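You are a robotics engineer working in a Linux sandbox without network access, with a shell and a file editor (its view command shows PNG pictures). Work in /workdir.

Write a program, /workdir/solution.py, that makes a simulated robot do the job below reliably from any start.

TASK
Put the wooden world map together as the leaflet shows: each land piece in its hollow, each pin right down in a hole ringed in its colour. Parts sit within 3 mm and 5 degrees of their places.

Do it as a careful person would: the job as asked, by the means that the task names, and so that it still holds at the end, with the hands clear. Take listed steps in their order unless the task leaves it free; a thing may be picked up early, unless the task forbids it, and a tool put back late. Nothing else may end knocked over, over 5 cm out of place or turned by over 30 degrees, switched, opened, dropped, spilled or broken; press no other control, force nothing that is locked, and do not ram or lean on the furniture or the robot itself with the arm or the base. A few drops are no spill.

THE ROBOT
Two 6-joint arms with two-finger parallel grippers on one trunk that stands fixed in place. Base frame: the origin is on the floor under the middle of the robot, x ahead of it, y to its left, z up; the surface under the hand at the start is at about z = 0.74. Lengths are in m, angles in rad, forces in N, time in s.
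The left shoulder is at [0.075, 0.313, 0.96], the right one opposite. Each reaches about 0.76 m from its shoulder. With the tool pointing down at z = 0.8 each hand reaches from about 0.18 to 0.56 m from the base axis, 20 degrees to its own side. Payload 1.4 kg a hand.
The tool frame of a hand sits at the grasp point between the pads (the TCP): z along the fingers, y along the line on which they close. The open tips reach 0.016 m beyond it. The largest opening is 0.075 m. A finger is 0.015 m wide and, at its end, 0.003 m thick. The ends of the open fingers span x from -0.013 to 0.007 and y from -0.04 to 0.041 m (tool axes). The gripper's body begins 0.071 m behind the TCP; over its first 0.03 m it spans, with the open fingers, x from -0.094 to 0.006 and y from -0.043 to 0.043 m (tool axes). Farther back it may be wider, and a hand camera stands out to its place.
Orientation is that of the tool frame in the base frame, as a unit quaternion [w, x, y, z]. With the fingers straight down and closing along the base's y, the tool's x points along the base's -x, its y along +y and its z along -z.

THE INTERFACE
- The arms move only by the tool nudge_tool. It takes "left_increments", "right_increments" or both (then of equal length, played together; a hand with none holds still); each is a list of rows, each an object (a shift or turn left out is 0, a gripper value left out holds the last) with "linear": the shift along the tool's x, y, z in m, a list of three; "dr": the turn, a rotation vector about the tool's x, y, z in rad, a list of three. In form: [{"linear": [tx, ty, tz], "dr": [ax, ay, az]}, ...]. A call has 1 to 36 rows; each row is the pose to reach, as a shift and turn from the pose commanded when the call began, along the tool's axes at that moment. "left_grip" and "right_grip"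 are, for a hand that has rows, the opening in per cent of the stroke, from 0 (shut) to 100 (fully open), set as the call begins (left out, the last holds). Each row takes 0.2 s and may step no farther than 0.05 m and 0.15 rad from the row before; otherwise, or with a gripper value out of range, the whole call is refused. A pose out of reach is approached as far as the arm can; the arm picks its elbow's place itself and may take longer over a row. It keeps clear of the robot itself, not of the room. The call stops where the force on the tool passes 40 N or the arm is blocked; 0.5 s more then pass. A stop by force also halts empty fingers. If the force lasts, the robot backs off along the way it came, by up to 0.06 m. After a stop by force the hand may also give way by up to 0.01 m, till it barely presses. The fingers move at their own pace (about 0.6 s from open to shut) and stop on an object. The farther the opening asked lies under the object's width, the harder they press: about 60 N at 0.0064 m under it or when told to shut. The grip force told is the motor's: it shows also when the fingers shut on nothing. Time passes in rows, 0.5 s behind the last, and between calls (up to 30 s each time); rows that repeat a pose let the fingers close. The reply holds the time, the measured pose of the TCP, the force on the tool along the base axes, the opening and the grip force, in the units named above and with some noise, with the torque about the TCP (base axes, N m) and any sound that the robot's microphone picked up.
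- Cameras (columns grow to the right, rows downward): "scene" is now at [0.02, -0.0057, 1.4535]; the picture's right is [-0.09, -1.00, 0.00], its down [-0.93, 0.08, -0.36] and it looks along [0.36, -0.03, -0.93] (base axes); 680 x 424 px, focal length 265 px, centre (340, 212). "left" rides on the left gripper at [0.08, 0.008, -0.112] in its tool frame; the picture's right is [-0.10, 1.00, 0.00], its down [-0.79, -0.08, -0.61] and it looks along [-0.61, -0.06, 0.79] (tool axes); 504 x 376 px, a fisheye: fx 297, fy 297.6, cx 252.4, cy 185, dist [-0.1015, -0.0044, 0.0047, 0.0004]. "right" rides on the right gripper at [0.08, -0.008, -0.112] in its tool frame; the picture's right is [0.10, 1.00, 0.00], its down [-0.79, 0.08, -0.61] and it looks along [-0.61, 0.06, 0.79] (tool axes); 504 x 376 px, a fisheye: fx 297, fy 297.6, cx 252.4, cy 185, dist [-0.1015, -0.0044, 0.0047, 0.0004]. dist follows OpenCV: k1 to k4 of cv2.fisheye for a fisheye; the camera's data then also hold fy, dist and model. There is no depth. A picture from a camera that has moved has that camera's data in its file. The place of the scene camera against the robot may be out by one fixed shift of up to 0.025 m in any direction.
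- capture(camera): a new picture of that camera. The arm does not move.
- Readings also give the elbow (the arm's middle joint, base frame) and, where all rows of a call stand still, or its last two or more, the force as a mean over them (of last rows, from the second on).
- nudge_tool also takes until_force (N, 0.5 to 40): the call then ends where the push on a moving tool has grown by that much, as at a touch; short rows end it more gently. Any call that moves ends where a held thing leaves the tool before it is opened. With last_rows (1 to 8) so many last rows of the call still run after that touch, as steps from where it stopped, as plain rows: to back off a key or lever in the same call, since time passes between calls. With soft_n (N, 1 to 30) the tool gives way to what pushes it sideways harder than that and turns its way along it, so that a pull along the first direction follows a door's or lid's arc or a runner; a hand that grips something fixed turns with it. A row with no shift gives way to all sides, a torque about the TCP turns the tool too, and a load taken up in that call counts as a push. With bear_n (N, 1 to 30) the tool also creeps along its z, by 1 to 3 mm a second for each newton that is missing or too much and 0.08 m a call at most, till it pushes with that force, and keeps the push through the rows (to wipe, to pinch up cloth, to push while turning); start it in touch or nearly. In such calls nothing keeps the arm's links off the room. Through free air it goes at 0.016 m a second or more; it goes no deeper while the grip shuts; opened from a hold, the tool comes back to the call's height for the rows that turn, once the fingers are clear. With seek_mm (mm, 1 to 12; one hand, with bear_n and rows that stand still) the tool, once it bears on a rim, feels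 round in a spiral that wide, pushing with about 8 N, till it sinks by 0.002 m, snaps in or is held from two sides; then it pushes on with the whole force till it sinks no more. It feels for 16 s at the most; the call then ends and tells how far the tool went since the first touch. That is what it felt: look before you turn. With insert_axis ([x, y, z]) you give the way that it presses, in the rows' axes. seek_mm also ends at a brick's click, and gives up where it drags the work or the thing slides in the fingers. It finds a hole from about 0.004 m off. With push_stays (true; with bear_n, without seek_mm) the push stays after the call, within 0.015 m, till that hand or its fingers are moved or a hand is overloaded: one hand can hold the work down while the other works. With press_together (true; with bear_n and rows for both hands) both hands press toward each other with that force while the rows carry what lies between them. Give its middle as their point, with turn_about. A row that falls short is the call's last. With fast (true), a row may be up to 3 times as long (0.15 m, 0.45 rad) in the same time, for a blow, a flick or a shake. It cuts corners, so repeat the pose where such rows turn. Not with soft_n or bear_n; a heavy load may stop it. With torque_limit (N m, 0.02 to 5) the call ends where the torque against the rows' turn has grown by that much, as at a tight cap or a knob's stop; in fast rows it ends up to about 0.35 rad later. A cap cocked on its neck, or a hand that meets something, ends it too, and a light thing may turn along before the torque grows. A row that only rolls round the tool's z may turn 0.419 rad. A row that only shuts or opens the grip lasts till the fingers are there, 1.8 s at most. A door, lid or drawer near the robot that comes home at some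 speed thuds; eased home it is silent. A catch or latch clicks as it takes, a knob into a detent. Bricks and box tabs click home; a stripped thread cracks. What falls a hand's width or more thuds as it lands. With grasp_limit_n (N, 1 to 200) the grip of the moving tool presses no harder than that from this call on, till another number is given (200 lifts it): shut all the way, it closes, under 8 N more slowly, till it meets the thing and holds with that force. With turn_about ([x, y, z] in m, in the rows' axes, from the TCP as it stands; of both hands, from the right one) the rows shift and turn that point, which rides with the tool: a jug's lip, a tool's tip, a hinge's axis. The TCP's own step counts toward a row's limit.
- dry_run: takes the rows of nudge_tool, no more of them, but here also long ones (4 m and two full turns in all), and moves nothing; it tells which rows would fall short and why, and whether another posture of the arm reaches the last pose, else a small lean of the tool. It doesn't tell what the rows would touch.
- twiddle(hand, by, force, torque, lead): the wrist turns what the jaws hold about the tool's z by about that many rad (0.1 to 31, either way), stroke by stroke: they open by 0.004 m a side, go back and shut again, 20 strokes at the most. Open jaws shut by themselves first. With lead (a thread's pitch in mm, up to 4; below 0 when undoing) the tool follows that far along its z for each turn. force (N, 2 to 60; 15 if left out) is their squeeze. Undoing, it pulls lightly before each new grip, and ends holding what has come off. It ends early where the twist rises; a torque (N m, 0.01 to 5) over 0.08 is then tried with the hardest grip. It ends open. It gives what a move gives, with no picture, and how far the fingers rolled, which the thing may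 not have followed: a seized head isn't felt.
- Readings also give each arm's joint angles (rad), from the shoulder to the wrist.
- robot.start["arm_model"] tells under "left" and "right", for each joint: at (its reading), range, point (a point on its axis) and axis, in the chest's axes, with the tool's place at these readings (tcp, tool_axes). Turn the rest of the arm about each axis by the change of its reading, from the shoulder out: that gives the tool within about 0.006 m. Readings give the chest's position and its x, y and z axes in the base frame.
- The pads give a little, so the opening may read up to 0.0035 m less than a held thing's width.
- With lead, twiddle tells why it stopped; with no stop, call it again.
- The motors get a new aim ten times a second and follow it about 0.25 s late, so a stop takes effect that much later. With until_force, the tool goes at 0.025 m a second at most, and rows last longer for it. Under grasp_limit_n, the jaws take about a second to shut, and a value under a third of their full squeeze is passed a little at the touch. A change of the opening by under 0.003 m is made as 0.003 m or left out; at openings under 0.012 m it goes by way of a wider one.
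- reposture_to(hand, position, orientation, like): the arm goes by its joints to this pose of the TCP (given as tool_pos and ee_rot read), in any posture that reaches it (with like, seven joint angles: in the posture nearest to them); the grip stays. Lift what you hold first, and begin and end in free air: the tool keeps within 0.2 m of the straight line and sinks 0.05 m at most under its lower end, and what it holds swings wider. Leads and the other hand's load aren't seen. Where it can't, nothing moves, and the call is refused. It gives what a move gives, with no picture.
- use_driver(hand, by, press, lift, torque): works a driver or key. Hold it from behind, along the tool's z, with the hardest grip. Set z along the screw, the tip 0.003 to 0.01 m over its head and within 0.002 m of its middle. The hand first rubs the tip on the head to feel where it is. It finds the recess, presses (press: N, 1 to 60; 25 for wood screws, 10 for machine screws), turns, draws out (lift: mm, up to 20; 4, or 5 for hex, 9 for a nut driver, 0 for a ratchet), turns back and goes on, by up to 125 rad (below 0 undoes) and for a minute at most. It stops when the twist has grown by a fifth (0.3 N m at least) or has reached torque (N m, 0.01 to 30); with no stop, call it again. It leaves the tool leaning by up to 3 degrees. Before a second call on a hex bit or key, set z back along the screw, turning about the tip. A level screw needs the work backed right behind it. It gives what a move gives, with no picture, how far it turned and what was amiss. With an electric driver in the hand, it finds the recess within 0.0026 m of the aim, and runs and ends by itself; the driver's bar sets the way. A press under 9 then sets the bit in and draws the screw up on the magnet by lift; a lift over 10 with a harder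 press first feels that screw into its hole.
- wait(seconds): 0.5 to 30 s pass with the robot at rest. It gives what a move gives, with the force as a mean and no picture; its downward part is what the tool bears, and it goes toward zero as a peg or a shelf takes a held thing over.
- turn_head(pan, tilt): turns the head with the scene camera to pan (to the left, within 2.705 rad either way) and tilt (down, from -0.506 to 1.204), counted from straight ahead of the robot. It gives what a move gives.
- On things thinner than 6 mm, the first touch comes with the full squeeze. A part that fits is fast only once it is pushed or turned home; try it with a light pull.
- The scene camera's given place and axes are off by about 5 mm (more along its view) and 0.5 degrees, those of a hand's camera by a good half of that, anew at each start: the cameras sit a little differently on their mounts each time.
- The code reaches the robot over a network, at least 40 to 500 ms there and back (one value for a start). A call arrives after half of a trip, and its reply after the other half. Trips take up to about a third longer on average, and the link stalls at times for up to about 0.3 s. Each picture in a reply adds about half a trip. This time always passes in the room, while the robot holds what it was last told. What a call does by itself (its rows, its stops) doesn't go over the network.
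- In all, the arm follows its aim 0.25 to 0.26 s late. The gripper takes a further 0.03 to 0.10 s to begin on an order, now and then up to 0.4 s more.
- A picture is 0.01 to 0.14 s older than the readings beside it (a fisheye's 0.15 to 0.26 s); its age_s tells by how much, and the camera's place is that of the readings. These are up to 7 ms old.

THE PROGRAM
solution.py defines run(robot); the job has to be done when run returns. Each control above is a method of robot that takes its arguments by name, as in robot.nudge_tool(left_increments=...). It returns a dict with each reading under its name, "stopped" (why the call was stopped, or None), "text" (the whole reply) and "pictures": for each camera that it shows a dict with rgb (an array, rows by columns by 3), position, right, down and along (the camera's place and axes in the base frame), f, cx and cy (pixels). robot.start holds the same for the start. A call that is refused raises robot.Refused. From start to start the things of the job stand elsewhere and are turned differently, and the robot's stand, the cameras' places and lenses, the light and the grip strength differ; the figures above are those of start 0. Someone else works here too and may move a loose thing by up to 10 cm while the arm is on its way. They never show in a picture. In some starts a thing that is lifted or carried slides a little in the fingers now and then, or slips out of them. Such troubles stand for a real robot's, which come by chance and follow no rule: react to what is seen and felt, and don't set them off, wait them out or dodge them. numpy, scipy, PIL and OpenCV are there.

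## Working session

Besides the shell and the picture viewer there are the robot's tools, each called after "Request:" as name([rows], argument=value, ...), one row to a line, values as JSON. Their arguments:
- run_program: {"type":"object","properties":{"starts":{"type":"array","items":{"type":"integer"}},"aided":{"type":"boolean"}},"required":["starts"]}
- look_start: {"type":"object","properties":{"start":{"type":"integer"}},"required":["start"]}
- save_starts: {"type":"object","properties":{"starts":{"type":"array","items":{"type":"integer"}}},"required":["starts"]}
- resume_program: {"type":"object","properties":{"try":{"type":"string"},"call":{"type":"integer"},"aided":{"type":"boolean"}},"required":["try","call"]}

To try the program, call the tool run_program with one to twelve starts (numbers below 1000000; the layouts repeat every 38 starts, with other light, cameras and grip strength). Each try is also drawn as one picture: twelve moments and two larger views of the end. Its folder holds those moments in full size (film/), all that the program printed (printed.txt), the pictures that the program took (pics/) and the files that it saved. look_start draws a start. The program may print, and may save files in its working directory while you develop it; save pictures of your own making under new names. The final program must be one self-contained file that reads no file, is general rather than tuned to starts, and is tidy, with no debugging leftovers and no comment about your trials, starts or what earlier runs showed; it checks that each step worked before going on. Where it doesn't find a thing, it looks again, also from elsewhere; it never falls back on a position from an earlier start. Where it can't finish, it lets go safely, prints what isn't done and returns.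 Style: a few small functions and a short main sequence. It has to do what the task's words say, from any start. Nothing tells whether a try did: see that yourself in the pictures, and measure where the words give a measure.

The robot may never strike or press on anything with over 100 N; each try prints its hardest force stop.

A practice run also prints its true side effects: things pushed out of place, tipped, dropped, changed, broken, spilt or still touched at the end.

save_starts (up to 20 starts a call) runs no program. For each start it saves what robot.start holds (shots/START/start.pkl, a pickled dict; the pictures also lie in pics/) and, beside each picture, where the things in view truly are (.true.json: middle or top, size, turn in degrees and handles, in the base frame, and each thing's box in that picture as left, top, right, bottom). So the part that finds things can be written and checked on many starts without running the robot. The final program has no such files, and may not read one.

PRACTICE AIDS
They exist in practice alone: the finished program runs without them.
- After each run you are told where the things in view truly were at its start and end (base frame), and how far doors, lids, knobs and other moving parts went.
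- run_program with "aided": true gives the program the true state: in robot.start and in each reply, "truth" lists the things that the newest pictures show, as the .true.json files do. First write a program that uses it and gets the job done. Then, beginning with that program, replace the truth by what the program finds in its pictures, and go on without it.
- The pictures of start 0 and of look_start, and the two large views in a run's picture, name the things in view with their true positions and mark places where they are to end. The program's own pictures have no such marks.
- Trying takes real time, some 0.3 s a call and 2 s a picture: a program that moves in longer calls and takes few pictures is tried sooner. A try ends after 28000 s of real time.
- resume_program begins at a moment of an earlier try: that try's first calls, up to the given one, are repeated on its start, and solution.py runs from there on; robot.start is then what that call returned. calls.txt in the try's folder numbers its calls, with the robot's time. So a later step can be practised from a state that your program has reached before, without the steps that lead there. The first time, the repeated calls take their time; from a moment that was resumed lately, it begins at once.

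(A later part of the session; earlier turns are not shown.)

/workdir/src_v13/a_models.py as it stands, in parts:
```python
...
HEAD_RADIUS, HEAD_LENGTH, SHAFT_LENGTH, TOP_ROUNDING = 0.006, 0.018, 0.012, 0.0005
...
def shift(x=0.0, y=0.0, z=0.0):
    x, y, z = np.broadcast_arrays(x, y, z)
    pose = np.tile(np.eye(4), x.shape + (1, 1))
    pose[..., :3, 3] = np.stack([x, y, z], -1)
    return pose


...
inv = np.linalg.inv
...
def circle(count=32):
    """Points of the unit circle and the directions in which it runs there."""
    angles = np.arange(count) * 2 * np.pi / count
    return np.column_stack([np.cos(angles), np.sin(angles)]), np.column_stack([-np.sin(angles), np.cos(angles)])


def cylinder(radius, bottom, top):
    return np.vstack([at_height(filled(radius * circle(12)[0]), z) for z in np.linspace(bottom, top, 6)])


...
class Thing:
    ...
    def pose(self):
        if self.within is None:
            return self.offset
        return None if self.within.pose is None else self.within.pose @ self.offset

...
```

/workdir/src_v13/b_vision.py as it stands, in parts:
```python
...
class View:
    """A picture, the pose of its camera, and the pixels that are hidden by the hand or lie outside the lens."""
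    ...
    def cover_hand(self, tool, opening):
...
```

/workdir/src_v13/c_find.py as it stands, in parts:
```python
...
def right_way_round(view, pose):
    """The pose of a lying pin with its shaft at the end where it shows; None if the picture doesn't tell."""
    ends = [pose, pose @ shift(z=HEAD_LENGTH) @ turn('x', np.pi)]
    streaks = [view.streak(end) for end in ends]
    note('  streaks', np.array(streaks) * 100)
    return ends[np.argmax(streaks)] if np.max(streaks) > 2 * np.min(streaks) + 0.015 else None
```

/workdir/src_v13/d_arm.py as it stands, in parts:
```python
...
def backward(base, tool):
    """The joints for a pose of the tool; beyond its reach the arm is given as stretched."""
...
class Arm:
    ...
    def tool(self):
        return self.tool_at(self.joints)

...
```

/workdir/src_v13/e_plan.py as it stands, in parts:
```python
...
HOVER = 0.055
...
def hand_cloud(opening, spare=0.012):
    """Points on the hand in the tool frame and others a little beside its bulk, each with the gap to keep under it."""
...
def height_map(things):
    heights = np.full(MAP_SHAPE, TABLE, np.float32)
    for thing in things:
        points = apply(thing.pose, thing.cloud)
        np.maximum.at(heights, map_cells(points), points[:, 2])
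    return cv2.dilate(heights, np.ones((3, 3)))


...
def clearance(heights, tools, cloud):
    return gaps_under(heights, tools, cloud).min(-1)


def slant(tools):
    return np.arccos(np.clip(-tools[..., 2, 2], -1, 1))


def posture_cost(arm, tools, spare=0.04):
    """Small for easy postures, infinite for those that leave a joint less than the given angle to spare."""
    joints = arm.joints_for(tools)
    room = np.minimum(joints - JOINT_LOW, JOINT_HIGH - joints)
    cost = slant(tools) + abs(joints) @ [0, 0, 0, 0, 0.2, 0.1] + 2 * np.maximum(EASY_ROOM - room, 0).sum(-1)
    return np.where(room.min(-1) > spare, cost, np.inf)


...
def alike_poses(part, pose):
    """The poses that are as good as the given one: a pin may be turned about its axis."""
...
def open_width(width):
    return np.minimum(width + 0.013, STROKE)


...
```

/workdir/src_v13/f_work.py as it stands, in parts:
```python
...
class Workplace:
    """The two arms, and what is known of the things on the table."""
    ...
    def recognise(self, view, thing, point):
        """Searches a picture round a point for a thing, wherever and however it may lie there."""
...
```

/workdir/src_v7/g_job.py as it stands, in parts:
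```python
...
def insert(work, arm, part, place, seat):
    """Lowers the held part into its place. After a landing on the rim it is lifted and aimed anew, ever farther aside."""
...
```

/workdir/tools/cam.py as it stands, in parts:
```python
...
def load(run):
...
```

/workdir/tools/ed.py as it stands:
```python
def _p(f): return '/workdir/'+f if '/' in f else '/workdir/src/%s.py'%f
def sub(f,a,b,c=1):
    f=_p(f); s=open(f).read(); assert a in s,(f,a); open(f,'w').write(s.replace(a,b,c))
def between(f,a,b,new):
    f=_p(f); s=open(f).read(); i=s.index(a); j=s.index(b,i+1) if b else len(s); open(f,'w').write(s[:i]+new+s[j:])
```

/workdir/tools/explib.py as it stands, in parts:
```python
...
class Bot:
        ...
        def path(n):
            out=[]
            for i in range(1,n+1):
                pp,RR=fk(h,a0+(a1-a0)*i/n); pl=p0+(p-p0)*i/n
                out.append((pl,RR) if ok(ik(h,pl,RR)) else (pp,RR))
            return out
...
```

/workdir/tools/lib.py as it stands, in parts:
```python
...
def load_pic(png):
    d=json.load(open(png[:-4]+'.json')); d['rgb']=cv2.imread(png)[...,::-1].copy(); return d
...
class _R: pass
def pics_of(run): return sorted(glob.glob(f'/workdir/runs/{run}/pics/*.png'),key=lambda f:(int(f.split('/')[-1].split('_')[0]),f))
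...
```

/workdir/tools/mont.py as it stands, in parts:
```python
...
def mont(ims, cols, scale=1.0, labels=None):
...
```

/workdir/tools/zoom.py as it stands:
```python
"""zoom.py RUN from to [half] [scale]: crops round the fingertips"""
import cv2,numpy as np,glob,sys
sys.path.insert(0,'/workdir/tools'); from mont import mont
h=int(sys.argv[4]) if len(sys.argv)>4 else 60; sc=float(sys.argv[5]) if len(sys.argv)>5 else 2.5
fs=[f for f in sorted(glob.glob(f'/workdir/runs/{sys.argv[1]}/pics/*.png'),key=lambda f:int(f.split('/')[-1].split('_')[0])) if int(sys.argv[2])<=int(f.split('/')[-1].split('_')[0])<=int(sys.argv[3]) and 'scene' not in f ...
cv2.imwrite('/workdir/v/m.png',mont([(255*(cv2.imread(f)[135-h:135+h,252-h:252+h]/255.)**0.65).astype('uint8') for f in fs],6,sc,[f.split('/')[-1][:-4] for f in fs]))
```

```bash
cd /workdir && echo 691 692 693 701 704 706 708 710 711 716 718 720 | xargs -n1 -P2 sh -c 'OMP_NUM_THREADS=1 python tools/t_again.py 051_start$0 9999 > /tmp/$0.txt 2>&1'; for s in 691 692 693 701 704 706 708 710 711 716 718 720; do echo "== $s plans $(grep -c '] plan' /tmp/$s.txt): $(tail -1 /tmp/$s.txt | cut -c1-100)"; grep SETBACK /tmp/$s.txt | cut -c1-140; done
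```

```text
== 691 plans 26: The map is complete.
   [352 p398 t0] SETBACK the yellow pin is no longer where it was
== 692 plans 24: The map is complete.
== 693 plans 14: END at 344 left
== 701 plans 25: The map is complete.
== 704 plans 13: END at 393 right
   [166 p198 t0] SETBACK the Australia doesn't sit right
   [393 p439 t0] SETBACK the hole in pin holder is not to be seen
== 706 plans 25: The map is complete.
== 708 plans 24: The map is complete.
== 710 plans 26: The map is complete.
== 711 plans 21: END at 594 right
   [158 p192 t0] SETBACK North America doesn't go into its hollow
   [594 p650 t0] SETBACK the hole in pin holder is not to be seen
== 716 plans 5: END at 206 left
   [206 p241 t0] SETBACK the Europe has slipped in the fingers
== 718 plans 26: The map is complete.
   [233 p270 t0] SETBACK the Asia is no longer where it was
== 720 plans 24: The map is complete.
```

```bash
cd /workdir && python tools/zoom.py 051_start693 385 665 70 1.6; cp v/m.png v/m1.png; awk -F'[][ ]+' '$2>=118 && $2<=200' /tmp/711.txt | grep -E "plan|INSERT|SETBACK|CHECK" | cut -c1-130
```

```text
   [130 p161 t0] INSERT North America [ 0.48 -0.18  9.  ] [-5.25 -4.33  3.28]  
   [132 p163 t0] INSERT North America [-0.19  0.35  4.07] [16.62  5.92  3.81]  
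   [134 p165 t0] INSERT North America [-0.3   0.25  4.31] [23.45  8.58  0.05]  
   [136 p167 t0] INSERT North America [-0.53 -0.37  4.36] [24.85  7.82 -3.58]  
   [138 p170 t0] INSERT North America [-0.35 -0.33  4.09] [26.32  5.6  -1.92]  
   [140 p172 t0] INSERT North America [-0.18  0.02  3.94] [24.68  8.45  0.55]  
   [142 p174 t0] INSERT North America [ 1.42 -1.09  6.98] [18.73  7.25  0.34]  
   [144 p176 t0] INSERT North America [-1.25  0.55  7.25] [  3.03 -28.03 -17.22]  
   [146 p179 t0] INSERT North America [1.1  0.22 8.88] [27.68  9.41 29.98]  
   [148 p181 t0] INSERT North America [-0.17  2.26  8.6 ] [25.53  5.19 -8.35]  
   [150 p183 t0] INSERT North America [ 1.88 -0.59  9.51] [36.03  7.45 -6.66]  
   [152 p185 t0] INSERT North America [-0.59 -0.52  3.57] [18.98  4.4   0.75]  
   [154 p187 t0] INSERT North America [-1.38 -0.05  3.48] [17.04  5.62  0.9 ]  
   [156 p190 t0] INSERT North America [-0.37 -0.35  4.78] [26.15  7.74  2.7 ]  
   [158 p192 t0] INSERT North America [-0.28 -0.2   4.82] [27.48 10.   -3.01]  
   [158 p192 t0] SETBACK North America doesn't go into its hollow
   [168 p203 t0] plan North America left to hollow [ 0.39 -0.01] cost 0.26 hold 108 lean 0.01 leeway 0.0
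   [182 p218 t0] INSERT North America [0.82 3.01 5.42] [-9.03  4.13  4.31]  
   [184 p220 t0] INSERT North America [ 0.53 -0.37  5.16] [-2.51 -2.12 -3.37]  
   [186 p223 t0] INSERT North America [ 0.39 -0.31  5.23] [-2.27 -2.52 -2.76]  
   [188 p225 t0] INSERT North America [ 1.12 -1.8   5.39] [ 0.17 -6.56 -3.18]  
   [190 p227 t0] INSERT North America [-2.21  1.78  5.05] [-7.76  3.71  2.44]  
   [192 p229 t0] INSERT North America [ 0.86 -0.9   5.28] [-2.16 -3.34  3.23]  
   [194 p231 t0] INSERT North America [ 0.02 -0.61  0.05] [-4.27  1.45  4.26]  
```

View /workdir/v/m1.png

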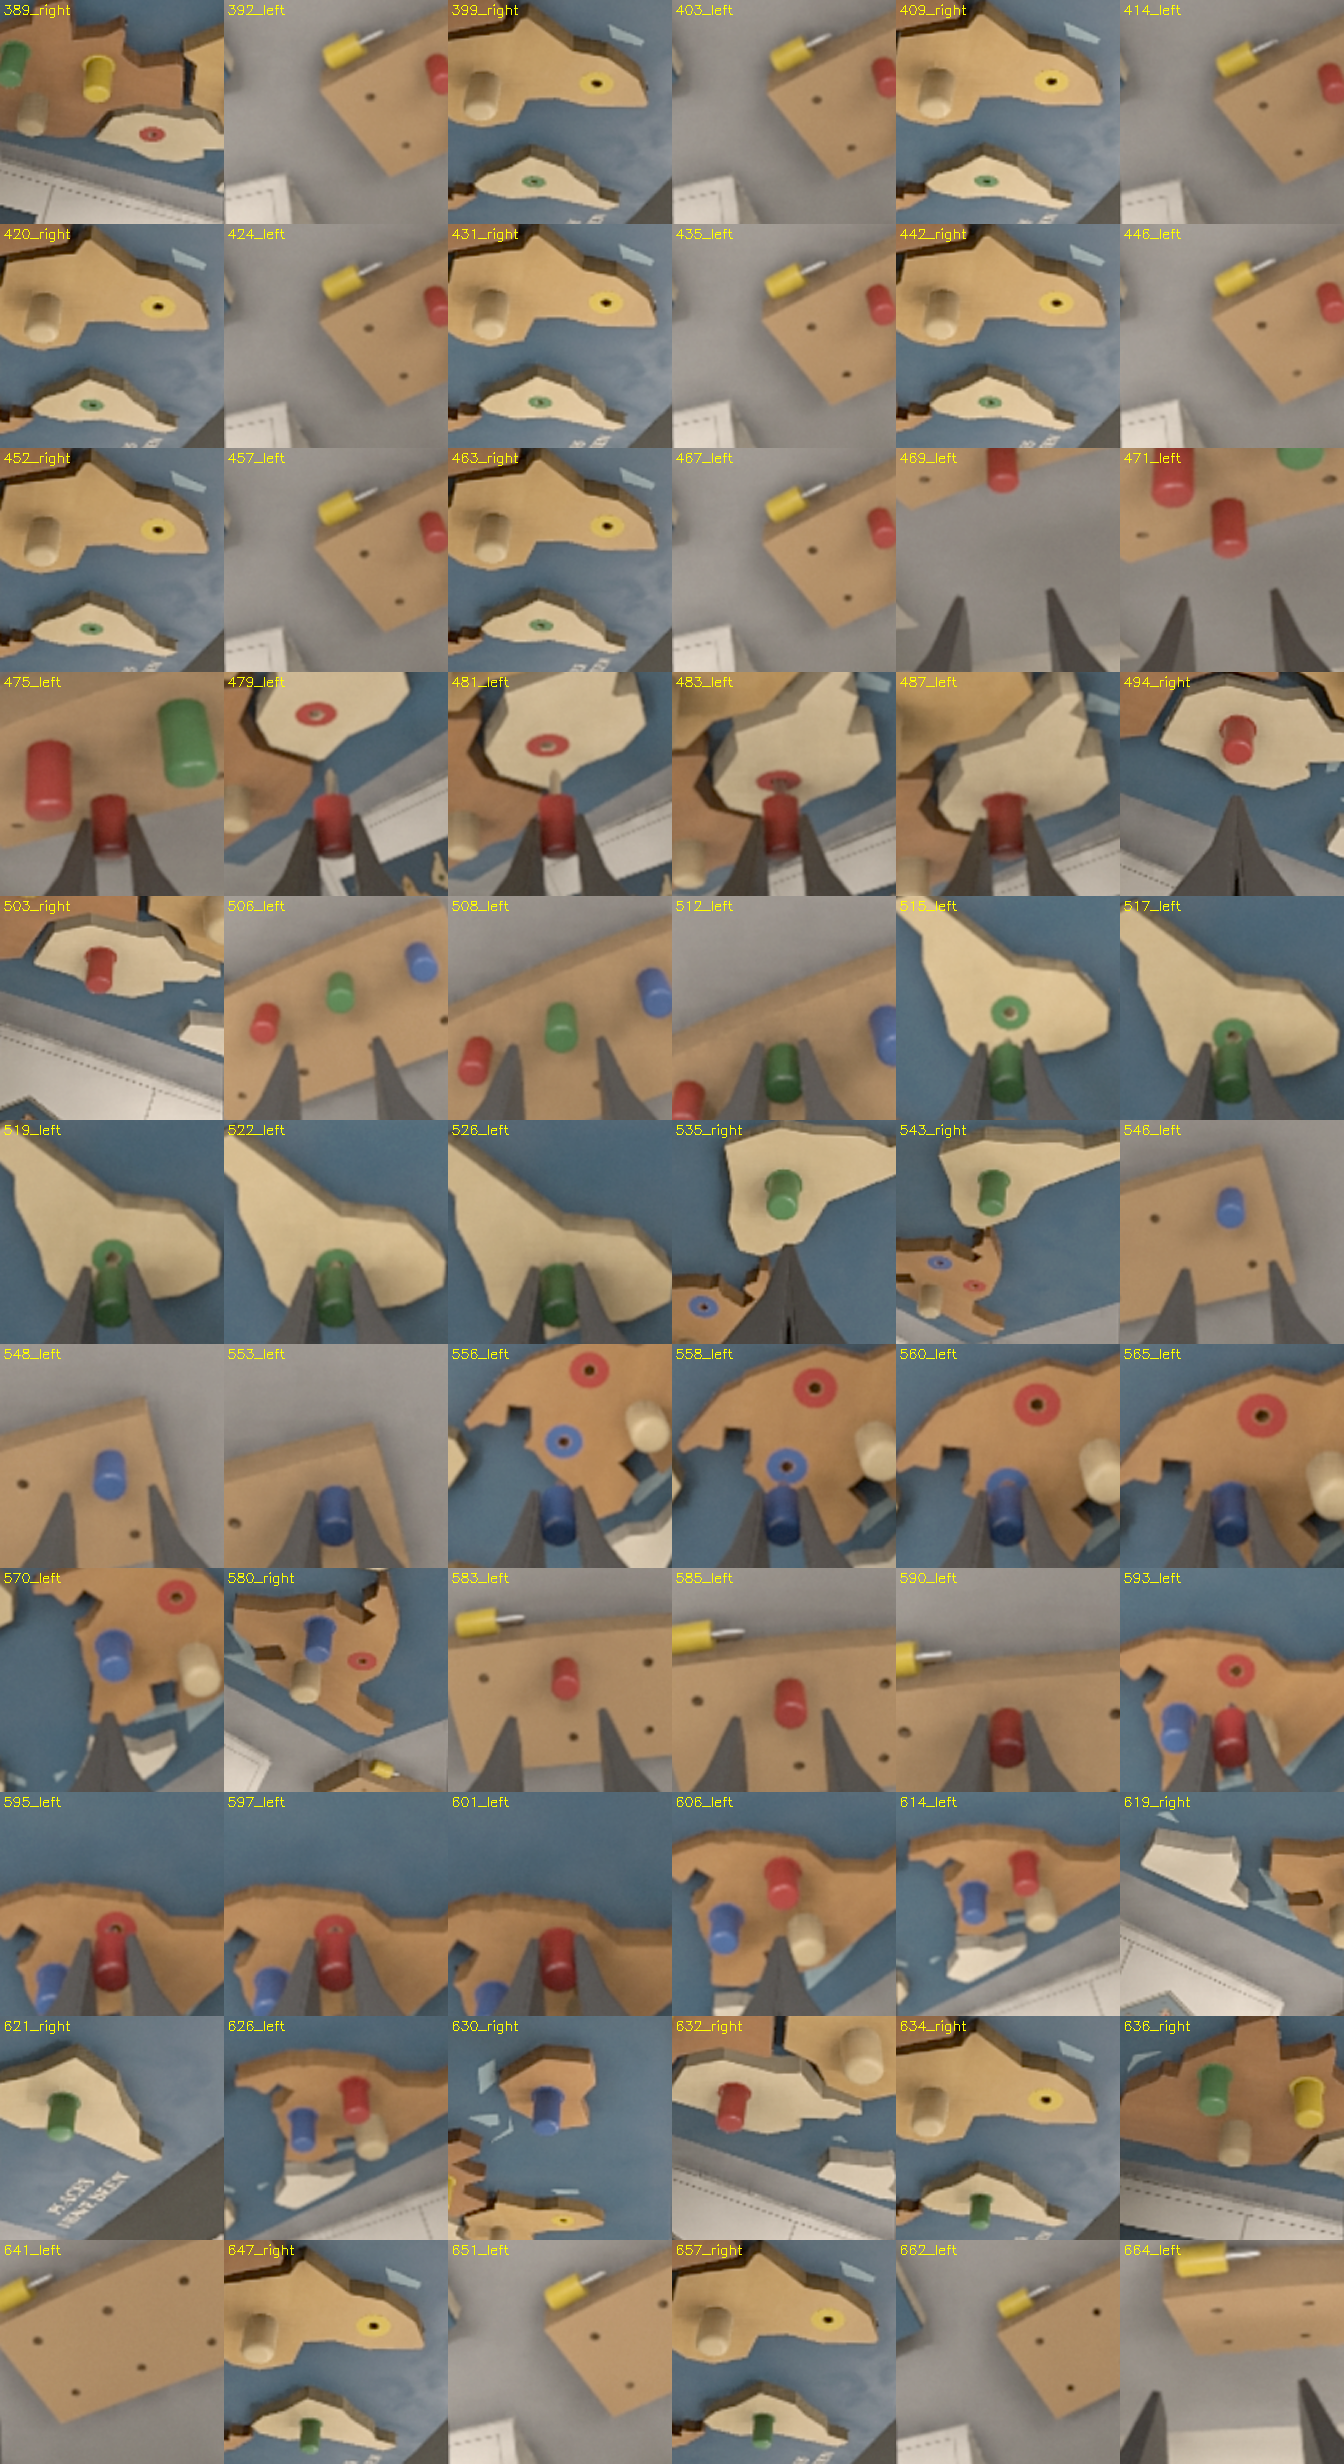

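```bash
cd /workdir && tail -22 /tmp/693.txt | grep -v candidate | cut -c1-170; sed -n 338,352p runs/051_start693/calls.txt; sed -n 1,42p src/f_work.py; sed -n 65,125p src/f_work.py; sed -n 110,150p src/c_find.py; sed -n 140,160p src/a_models.py
```

```text
   [341 p389 t0]   refresh yellow pin 1.00 [ 0.18  0.04 -0.2   0.19  0.73 -0.01] 
   [341 p389 t0]   refresh yellow pin 0.43 [ 0.19  0.09  9.25 -0.23  1.11  0.01] LOW
   [341 p389 t0] CHECK yellow pin proud 0.3 
   [344 p392 t0] pins [None, None, 'red', 'red', None, 'green', None, 'blue']
   [344 p392 t0]   streaks [57.18  0.13]
   [344 p392 t0]   refresh leaflet 1.00 [-2.6   2.32 -2.46 -5.63  7.33 -2.51] 
   [344 p392 t0] plan yellow pin left to spot on the table [0.39 0.29] cost 8.33 hold 128 lean 0.60 leeway 0.002
END at 344 left
338 859.6 s nudge_tool
339 862.7 s nudge_tool
340 866.2 s nudge_tool
341 866.5 s capture
342 872.1 s nudge_tool
343 880.4 s nudge_tool
344 880.7 s capture
345 883.2 s nudge_tool
346 886.1 s nudge_tool
347 893.8 s nudge_tool
348 898.9 s nudge_tool
349 901.9 s nudge_tool
350 902.3 s capture
351 907.6 s nudge_tool
352 910.7 s nudge_tool


# ---------------------------------------------------------------- the workplace

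class Workplace:
    """The two arms, and what is known of the things on the table."""

    def __init__(self, robot):
        self.robot = robot
        self.arms = [Arm(robot, 'left', 1), Arm(robot, 'right', -1)]
        self.board, self.holder, self.leaflet = Board(), Slab('pin holder', **HOLDER), Leaflet()
        self.pieces = self.board.pieces
        self.holes = [hole for piece in self.pieces for hole in piece.holes]
        self.pins = [Pin(hole.colour) for hole in self.holes]
        self.unparked, self.head_error, self.head_doubt, self.not_table = list(self.arms), np.eye(4), 0.0, None
        self.chance = np.random.default_rng(0)
        for part in self.pieces + self.pins:
            part.holds = columns(ways_to_hold_pin() if part in self.pins else ways_to_hold_piece(part))

    def things(self, but=False):
        """Everything whose pose is known, but for a thing and what is in it."""
        things = [self.board, self.leaflet, self.holder, *self.pieces, *self.pins]
        return [thing for thing in things if thing.pose is not None and not thing.is_in(but)]

    def time_is_up(self):
        return max(arm.time for arm in self.arms) > TIME_ALLOWED

    def part_in(self, place):
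        return next((part for part in self.pieces + self.pins if part.within is place), None)

    def found_loose(self, thing, pose):
        """Notes where a thing lies. The holder looks the same either way round, so it is taken to have turned least."""
        turned_round = thing is self.holder and thing.pose is not None and pose[:2, 0] @ thing.pose[:2, 0] < 0
        thing.put(pose @ turn('z', np.pi * turned_round))

    def free_spots(self, part, toward, room):
        """Spots of bare table with some room round a part, first those on its way toward a point."""
        taken = [self.not_table] + [apply(thing.pose, thing.cloud[::7])[:, :2] for thing in self.things(but=part)]
        spots = np.mgrid[0.22:0.62:0.02, -0.6:0.61:0.02].reshape(2, -1).T
        spots = spots[KDTree(np.vstack(taken)).query(spots)[0] > norm(part.cloud).max() + room]
        return spots[np.argsort(norm(spots - part.pose[:2, 3]) + 1.5 * norm(spots - toward[:2]))]


    def travel(self, arm, goal, opening=None, margin=0.012):
        """Takes an arm to a pose clear of everything, with the other arm out of the way."""
        self.park(but=arm)
        self.unparked = [arm]
        cloud = self.bulk(arm, max(arm.opening, opening or 0))
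        corners = free_path(arm, height_map(self.things(but=arm)), goal, cloud, margin)
        if corners is None:
            raise Setback('no free way for the %s arm' % arm.name)
        arm.follow(corners, 0.025 if self.part_in(arm) else 0.035, opening)

    def park(self, but=None):
        for arm in [arm for arm in self.unparked if arm is not but]:
            others, self.unparked = [other for other in self.unparked if other is not arm], []
            try:
                self.travel(arm, arm.tool_at(np.array([1.7 * arm.side, -0.15, 1.9, 1.3, 0, 0])), margin=0.04)
            except Setback:
                self.unparked = others + [arm]
                raise
            self.unparked = others

    def views_of(self, point, count, best_leans=LEANS):
        """Up to so many pictures of a point from a hand's camera, each from another side."""
        arms = [arm for arm in self.arms if self.part_in(arm)] or self.arms
        arms = sorted(arms, key=lambda arm: norm(arm.base[:2, 3] - point[:2]))
        for leans, arm, swing in itertools.product((best_leans, LEANS), arms, (0, 1.2, -1.2, 0.6, -0.6)):
            poses = viewpoints(arm, height_map(self.things(but=arm)), [point], (0.22, 0.26, 0.3), [swing], leans, 0.035)
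            if len(poses) and not self.time_is_up():
                self.travel(arm, poses[0], None if self.part_in(arm) else STROKE, margin=0.03)
                yield arm.look()
                count -= 1
                if not count:
                    return

    # ------------------------------------------------------------ getting the bearings

    def survey(self, pan=0.0):
        """Finds the board, the leaflet and the loose wooden parts roughly, in a picture from the head."""
        self.park()
        self.robot.turn_head(pan=pan, tilt=1.1)
        view = View(self.robot.capture(camera='scene')['pictures']['scene'])
        view.pose, view.grey = self.head_error @ view.pose, view.table_grey()
        seen = find_board(view, self.board, (0.4, 0), 0.3, np.radians(np.arange(0, 360, 4)), 0.01)
        if seen is None:
            raise Setback('the board is not to be seen')
        if self.board.pose is None or norm(misfit(self.board, seen)).max() > self.head_doubt:
            self.board.put(levelled(seen))
        correction = self.board.pose @ inv(seen)
        view.pose, self.head_error, self.head_doubt = correction @ view.pose, correction @ self.head_error, 0.015
        self.leaflet.put(find_leaflet(view, self.leaflet, self.board))
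        plate = Thing('base plate', np.eye(4))
        plate.cloud = at_height(filled(BASE_PLATE, 0.003), PLATE_TOP)
        loose = [slab for slab in [*self.pieces, self.holder] if slab.within is None]
        for slab, pose in share_out(view, loose, [plate, self.board, self.leaflet]).items():
            self.found_loose(slab, pose)
        places, colours, _ = view.flatten((0.4, 0), (0.35, 0.8), TABLE, 0.01)
        grey = (norm(view.tints(colours)) < 0.1) & (abs(np.log(colours / view.grey + 0.01).mean(-1) + 0.2) < 0.5)
        covered = view.sample(cv2.dilate(view.hidden_by(self.things()), np.ones((5, 5))), view.project(places)) > 0
        self.not_table = places[~grey & ~covered][:, :2]
        note('survey', [(t.name[:5], t.pose[:2, 3].round(3).tolist()) for t in self.things()])
        return view
def gap_below(part, pose, heights):
    """How far a part with this pose would float above the ground."""
    cloud = apply(pose, part.cloud)
    ground = heights[map_cells(cloud)]
    return cloud[:, 2].min() - np.median(ground) if isinstance(part, Pin) else np.percentile(cloud[:, 2] - ground, 6)


def find_loose(view, part, point, grounds, hide):
    """The pose of a part that lies near a point, on any of the given height maps; None if it isn't to be seen.

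    Where it seems to float or to be sunk, the camera's height is off by that much, and both are put right.
    """
    is_pin, best = isinstance(part, Pin), (0.65, None, None)
    around = grounds[0][map_cells(point + at_height(filled(rectangle(-0.11, 0.11, 0.11), 0.01), 0))]
    for level in [TABLE] + [TABLE + BOARD_TOP + 0.003] * bool((around > TABLE + 0.015).any()):
        tilt, loose = (0.008, 0.003) if level == TABLE else (0.15, 0.008)
        spread = [loose, 0.005, 0.005, 0.2, 0.005, 0.005, 0.3] if is_pin else [0.006, 0.006, loose, tilt, tilt, 0.1]
        for score, pose in view.matches(part, point[:2], 0.14 if is_pin else 0.11, level, 6, hide):
            if score < 0.3:
                break
            pose, share = view.fit(part.edges, pose, spread, (8, 6, 4, 3, 2, 2))
            gap = min((gap_below(part, pose, heights) for heights in grounds), key=abs)
            if share > 0.5: note('  candidate %s level %.3f score %.2f share %.2f gap %.1f' % (part.name, level, score, share, gap * 1000), pose[:3, 3] * 1000)
            if share > best[0] + 0.1 * (level > TABLE and best[1] is not None) and abs(gap) < 0.011:
                best = share, shift(z=-gap) @ pose, shift(z=-gap) @ view.pose
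    if best[1] is None:
        return None
    _, pose, view.pose = best
    return right_way_round(view, pose) if is_pin else pose


def right_way_round(view, pose):
    """The pose of a lying pin with its shaft at the end where it shows; None if the picture doesn't tell."""
    ends = [pose, pose @ shift(z=HEAD_LENGTH) @ turn('x', np.pi)]
    streaks = [view.streak(end) for end in ends]
    note('  streaks', np.array(streaks) * 100)
    return ends[np.argmax(streaks)] if np.max(streaks) > 2 * np.min(streaks) + 0.015 else None

    return np.vstack(points), np.vstack(directions)


def outward(directions):
    return np.column_stack([directions[:, 1], -directions[:, 0]])


def widened(polygon, by):
    sides = np.roll(polygon, -1, 0) - polygon
    after = outward(sides / norm(sides)[:, None])
    before = np.roll(after, 1, 0)
    return polygon + by * (after + before) / np.maximum(1 + (after * before).sum(1), 0.5)[:, None]


def filled(polygon, step=0.002):
    grid = np.mgrid[tuple(slice(a, b, step) for a, b in zip(polygon.min(0), polygon.max(0)))].reshape(2, -1).T
    return np.vstack([grid[inside(polygon, grid)], along(polygon, step, 0)[0]])


def rectangle(near, far, half_width):
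    return np.array([[near, -half_width], [far, -half_width], [far, half_width], [near, half_width]])
```

```bash
cd /workdir && cat > tools/t_693.py <<'E'
"""the looks at a pin that lies against the holder: where it is seen relative to the holder, and which holds are clear"""
import sys,re; sys.path.insert(0,'/workdir/tools')
import lib
from lib import *
lib.note=lambda *a:None
def state(run,call):
    start=pickle.load(open('/workdir/shots/%s/start.pkl'%run[-3:],'rb')); st=pickle.load(open(f'/workdir/runs/{run}/states.pkl','rb'))[call]
    r=lib._R(); r.start=start; w=Workplace(r)
    def reset():
        things,places=[w.board,w.holder,w.leaflet,*w.pieces,*w.pins],[*(p.hollow for p in w.pieces),*w.holes,*w.holder.holes,*w.arms,None]
        for t,(o,k) in zip(things,st['things']): t.offset,t.within=o,places[k]
        for a,d in zip(w.arms,st['arms']): vars(a).update(d)
        vars(w).update(st['work'])
    reset(); return w,reset
def view_of(w,run,n,opening=0.075):
    f=[f for f in pics_of(run) if '/%03d_'%n in f][0]
    a=w.arms['right' in f]; pic=load_pic(f); a.joints=a.aim=backward(a.base,View(pic).pose@inv(a.mount0))
    v=View(pic,a.tool@a.mount); v.cover_hand(a.tool,opening); v.grey=a.grey; return v,a
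if __name__=='__main__':
  for run,call,ns in (('051_start693',344,(392,403,414,424,435)),('046_start655',348,(395,418))):
    w,reset=state(run,call)
    p=[p for p in w.pins if p.within is None][0]
    for n in ns:
        v,a=view_of(w,run,n)
        ok=w.recognise(v,p,p.pose[:3,3])
        rel=inv(w.holder.pose)@p.pose
        print(n,ok,'head mid',(rel@shift(z=0.009))[:3,3]*1000,'axis',rel[:3,2],'holder z',w.holder.pose[2,3]*1000)
        H=height_map(t for t in w.things() if t is not p)
        tools=alike_poses(p,p.pose)@p.holds[0][:,None]
        res=[]
        for k in range(len(tools)):
            for t in tools[k]:
                c=np.maximum(*(posture_cost(a,shift(z=z)@t,0.012) for z in (0,HOVER)))
                if np.isfinite(c):
                    o=np.ceil(open_width(p.holds[1][k])/0.002)*0.002
                    res.append((round(min(clearance(H,t,hand_cloud(x,0)) for x in (o,o-0.013))*1000,1),k,round(float(slant(t)),2)))
        print('   ',[(float(a),b,c) for a,b,c in sorted(res)[::-1][:8]])
E
python tools/t_693.py; sed -n 1,40p tools/t_noway2.py
```

```text
392 True head mid [-55.47  38.31   6.1 ] axis [-1.    0.03  0.01] holder z 740.4809067344432
    [(-1.4, 128, 0.6), (-3.3, 127, 0.45), (-5.5, 126, 0.3), (-6.3, 130, 0.87), (-7.3, 129, 0.75), (-8.7, 119, 0.6), (-8.9, 121, 0.87), (-8.9, 112, 0.87)]
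403 True head mid [-56.05  37.69   6.11] axis [-1.    0.03  0.01] holder z 740.4772694626229
    [(-3.3, 127, 0.45), (-5.5, 126, 0.3), (-6.3, 130, 0.87), (-7.3, 129, 0.75), (-8.7, 128, 0.6), (-8.7, 119, 0.6), (-8.9, 121, 0.87), (-8.9, 112, 0.87)]
414 True head mid [-56.6   36.79   6.09] axis [-1.    0.06  0.01] holder z 740.4677254839303
    [(-8.7, 128, 0.6), (-8.9, 130, 0.87), (-8.9, 121, 0.87), (-9.7, 129, 0.75), (-9.7, 120, 0.75), (-9.7, 111, 0.75), (-10.3, 127, 0.45), (-10.7, 119, 0.6)]
424 True head mid [-56.43  37.02   6.11] axis [-1.    0.07  0.01] holder z 740.4752582504085
    [(-8.7, 128, 0.6), (-8.9, 130, 0.87), (-8.9, 121, 0.87), (-9.7, 129, 0.75), (-9.7, 120, 0.75), (-9.7, 111, 0.75), (-10.3, 127, 0.45), (-10.7, 119, 0.6)]
435 True head mid [-56.75  36.96   6.07] axis [-1.    0.06  0.01] holder z 740.4801850302657
    [(-8.8, 128, 0.6), (-9.0, 130, 0.87), (-9.0, 121, 0.87), (-9.7, 129, 0.75), (-9.7, 120, 0.75), (-9.7, 111, 0.75), (-10.4, 127, 0.45), (-10.8, 119, 0.6)]
395 True head mid [-55.06  39.29   6.21] axis [-1.    0.02  0.01] holder z 740.4912090219458
    [(1.0, 128, 0.6), (1.0, 127, 0.45), (0.9, 129, 0.75), (-0.1, 130, 0.87), (-3.2, 118, 0.45), (-5.3, 126, 0.3), (-5.4, 117, 0.3), (-6.2, 121, 0.87)]
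418 True head mid [-57.94  39.97   6.26] axis [-1.   -0.03  0.01] holder z 740.3957422271259
    [(1.0, 128, 0.6), (1.0, 127, 0.45), (0.9, 129, 0.75), (0.7, 126, 0.3), (-0.8, 119, 0.6), (-3.1, 118, 0.45), (-3.9, 125, 0.15), (-5.3, 117, 0.3)]
import sys,re; sys.path.insert(0,'/workdir/tools')
from lib import *
import lib; lib.note=lambda *a:None
def edges(eye,foot=True):
    return edge(*along(np.array([[0, -0.21, 0], [.1406, -0.21, 0.265], [.1406, 0.21, 0.265], [0, 0.21, 0]]), 0.005, 0.005), DARKER)
for c,w,v,T,a in moments(sys.argv[1],{int(sys.argv[2])}):
    p=[p for p in w.pieces if p.name==sys.argv[3]][0]; w.recognise(v,p,p.pose[:3,3]); arm=w.arms[1]
    F,sh=v.fit(edges,w.leaflet.pose,[0.01,0.01,0.003,0.005,0.005,0.02],(16,12,8,6,4,3,2,2))
    print('piece in leaflet',(inv(F)@p.pose)[:3,3]*1000,(inv(w.leaflet.pose)@p.pose)[:3,3]*1000)
    tools=p.pose@p.holds[0]
    for k in range(len(tools)):
        rooms=[np.minimum(j-JOINT_LOW,JOINT_HIGH-j).min() for j in [arm.joints_for(shift(z=z)@tools[k]) for z in (0,HOVER)]]
        if min(rooms)>-0.015:
            C=hand_cloud(open_width(p.holds[1][k]))[0]; Q=apply(inv(F)@tools[k],C); d=np.where(Q[:,2]<1.885*Q[:,0]+0.02,-Q[:,1]-0.21,1)
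            print(k,'lean %.2f'%slant(tools[k]),'dir %.0f'%np.degrees(np.arctan2(tools[k][1,2],tools[k][0,2])),np.array(rooms),'side gap %.1f'%(d.min()*1000),C[d.argmin()]*1000)
    print(tw(F,w.leaflet.pose)); lib.note=print
    H=height_map(t for t in w.things() if t is not p); arm,tool,width,place=first_leg(w.arms,H,p,p.holds,p.hollow,lambda:w.stops(p,p.hollow.pose[:3,3]))
    print(free_path(arm,height_map(w.things()),shift(z=HOVER)@tool,w.bulk(arm,STROKE),0.012))
```

```bash
cd /workdir && python - <<'E'
import sys; sys.path.insert(0,'tools')
from ed import *
sub('c_find','''    return right_way_round(view, pose) if is_pin else pose
''','''    pose = right_way_round(view, pose) if is_pin else pose
    return beside_things(pose, grounds[1]) if is_pin and pose is not None else pose


def beside_things(pose, heights):
    """The nearest pose of a lying pin at which its head doesn't reach into what it lies against."""
    poses = shift(*np.vstack([far * circle(16)[0] for far in np.arange(0, 0.006, 0.0005)]).T) @ pose
    core = cylinder(0.003, 0.003, HEAD_LENGTH - 0.003)
    return poses[np.argmax(clearance(heights, poses, (core, 0)) > 0)]
''')
E
python tools/t_693.py; for s in 691 692 693 701 704 706 708 710 711 716 718 720; do echo $s $(grep INSERT /tmp/$s.txt | sed 's/.*INSERT \([A-Za-z ]*\) \[.*/\1/' | uniq -c | awk '{printf "%s%s:%s ", substr($2,1,3), "", $1}'); done
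```

```text
392 True head mid [-53.87  40.85   6.09] axis [-1.    0.03  0.01] holder z 740.4809067344432
    [(1.0, 128, 0.6), (1.0, 127, 0.45), (0.9, 129, 0.75), (0.9, 120, 0.75), (0.5, 126, 0.3), (-0.1, 130, 0.87), (-1.4, 119, 0.6), (-3.3, 118, 0.45)]
403 True head mid [-55.48  41.11   6.12] axis [-1.    0.03  0.01] holder z 740.467279432593
    [(1.0, 128, 0.6), (1.0, 127, 0.45), (1.0, 119, 0.6), (0.9, 129, 0.75), (0.9, 120, 0.75), (0.5, 126, 0.3), (-0.1, 130, 0.87), (-0.1, 121, 0.87)]
414 True head mid [-57.43  40.81   6.12] axis [-1.    0.06  0.01] holder z 740.4662369818576
    [(1.0, 128, 0.6), (1.0, 127, 0.45), (0.9, 129, 0.75), (-0.1, 130, 0.87), (-3.3, 118, 0.45), (-5.5, 126, 0.3), (-5.5, 117, 0.3), (-6.3, 121, 0.87)]
424 True head mid [-55.7   41.05   6.11] axis [-1.    0.06  0.01] holder z 740.4854240677276
    [(1.0, 127, 0.45), (0.9, 129, 0.75), (0.9, 128, 0.6), (0.5, 126, 0.3), (-0.1, 130, 0.87), (-1.5, 119, 0.6), (-3.3, 118, 0.45), (-5.5, 117, 0.3)]
435 True head mid [-56.04  41.37   6.08] axis [-1.    0.06  0.01] holder z 740.4702708456788
    [(1.0, 127, 0.45), (0.9, 129, 0.75), (0.9, 128, 0.6), (0.9, 120, 0.75), (0.5, 126, 0.3), (-0.1, 130, 0.87), (-1.5, 119, 0.6), (-3.4, 118, 0.45)]
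395 True head mid [-54.8   40.77   6.22] axis [-1.    0.02  0.01] holder z 740.4912090219458
    [(1.0, 128, 0.6), (1.0, 127, 0.45), (1.0, 119, 0.6), (0.9, 129, 0.75), (0.9, 120, 0.75), (0.6, 126, 0.3), (-0.1, 130, 0.87), (-0.1, 121, 0.87)]
418 True head mid [-57.07  41.16   6.26] axis [-1.   -0.03  0.01] holder z 740.3893687765467
    [(1.0, 128, 0.6), (1.0, 127, 0.45), (1.0, 119, 0.6), (0.9, 129, 0.75), (0.9, 120, 0.75), (0.7, 126, 0.3), (-2.7, 118, 0.45), (-3.9, 125, 0.15)]
691 Gre:2 Sou:5 Nor:9 Aus:3 Eur:3 Afr:2 Asi:2 blu:3 gre:3 yel:10 red:3 gre:3 blu:3 red:3
692 Gre:2 Sou:3 Nor:2 Aus:5 Eur:2 Afr:2 Asi:2 blu:3 gre:3 yel:6 red:3 gre:3 blu:6 red:3
693 Gre:2 Sou:2 Nor:9 Aus:3 Eur:4 Afr:2 Asi:2 blu:3 gre:3 yel:3
701 Gre:3 Sou:2 Nor:2 Aus:4 Eur:5 Afr:2 Asi:2 blu:3 gre:3 yel:9 red:3 gre:3 blu:6 red:3
704 Gre:2 Sou:2 Nor:4 Aus:5 Eur:4 Afr:4 Asi:5 blu:3 gre:3 yel:8
706 Gre:2 Sou:2 Nor:5 Aus:2 Eur:3 Afr:2 Asi:2 blu:3 gre:4 yel:11 red:4 gre:3 blu:3 red:3
708 Gre:3 Sou:2 Nor:11 Aus:3 Eur:3 Afr:3 Asi:3 blu:3 gre:3 yel:6 red:3 gre:3 blu:8 red:3
710 Gre:2 Sou:2 Nor:2 Aus:3 Eur:3 Afr:2 Asi:2 blu:3 gre:3 yel:6 red:3 gre:3 blu:8 red:3
711 Gre:2 Sou:6 Nor:22 Aus:2 Eur:2 Afr:2 Asi:2 blu:6 gre:6 yel:15
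716 Gre:3 Sou:5 Nor:5 Aus:3 Eur:11
718 Gre:2 Sou:3 Nor:2 Aus:3 Eur:3 Afr:4 Asi:3 blu:3 gre:4 yel:10 red:3 gre:3 blu:4 red:4
720 Gre:2 Sou:2 Nor:6 Aus:3 Eur:5 Afr:2 Asi:2 blu:3 gre:3 yel:6 red:4 gre:3 blu:4 red:3
```

```bash
cd /workdir && python tools/zoom.py 051_start693 662 740 70 1.6; cp v/m.png v/m1.png; python - <<'E'
import cv2,numpy as np,glob,sys
sys.path.insert(0,'tools'); from mont import mont
fs=[]
for s,a,b in ((704,192,215),(704,437,462),(711,648,668),(716,238,256),(701,236,256)):
    fs+=[f for f in sorted(glob.glob(f'runs/051_start{s}/pics/*.png')) if a<=int(f.split('/')[-1][:3])<=b and 'scene' not in f]
cv2.imwrite('v/m.png',mont([(255*(cv2.imread(f)[10:260,127:377]/255.)**0.65).astype('uint8') for f in fs],7,0.9,[f[14:17]+' '+f.split('/')[-1][:-4] for f in fs]))
E
```

```text
(no output)
```

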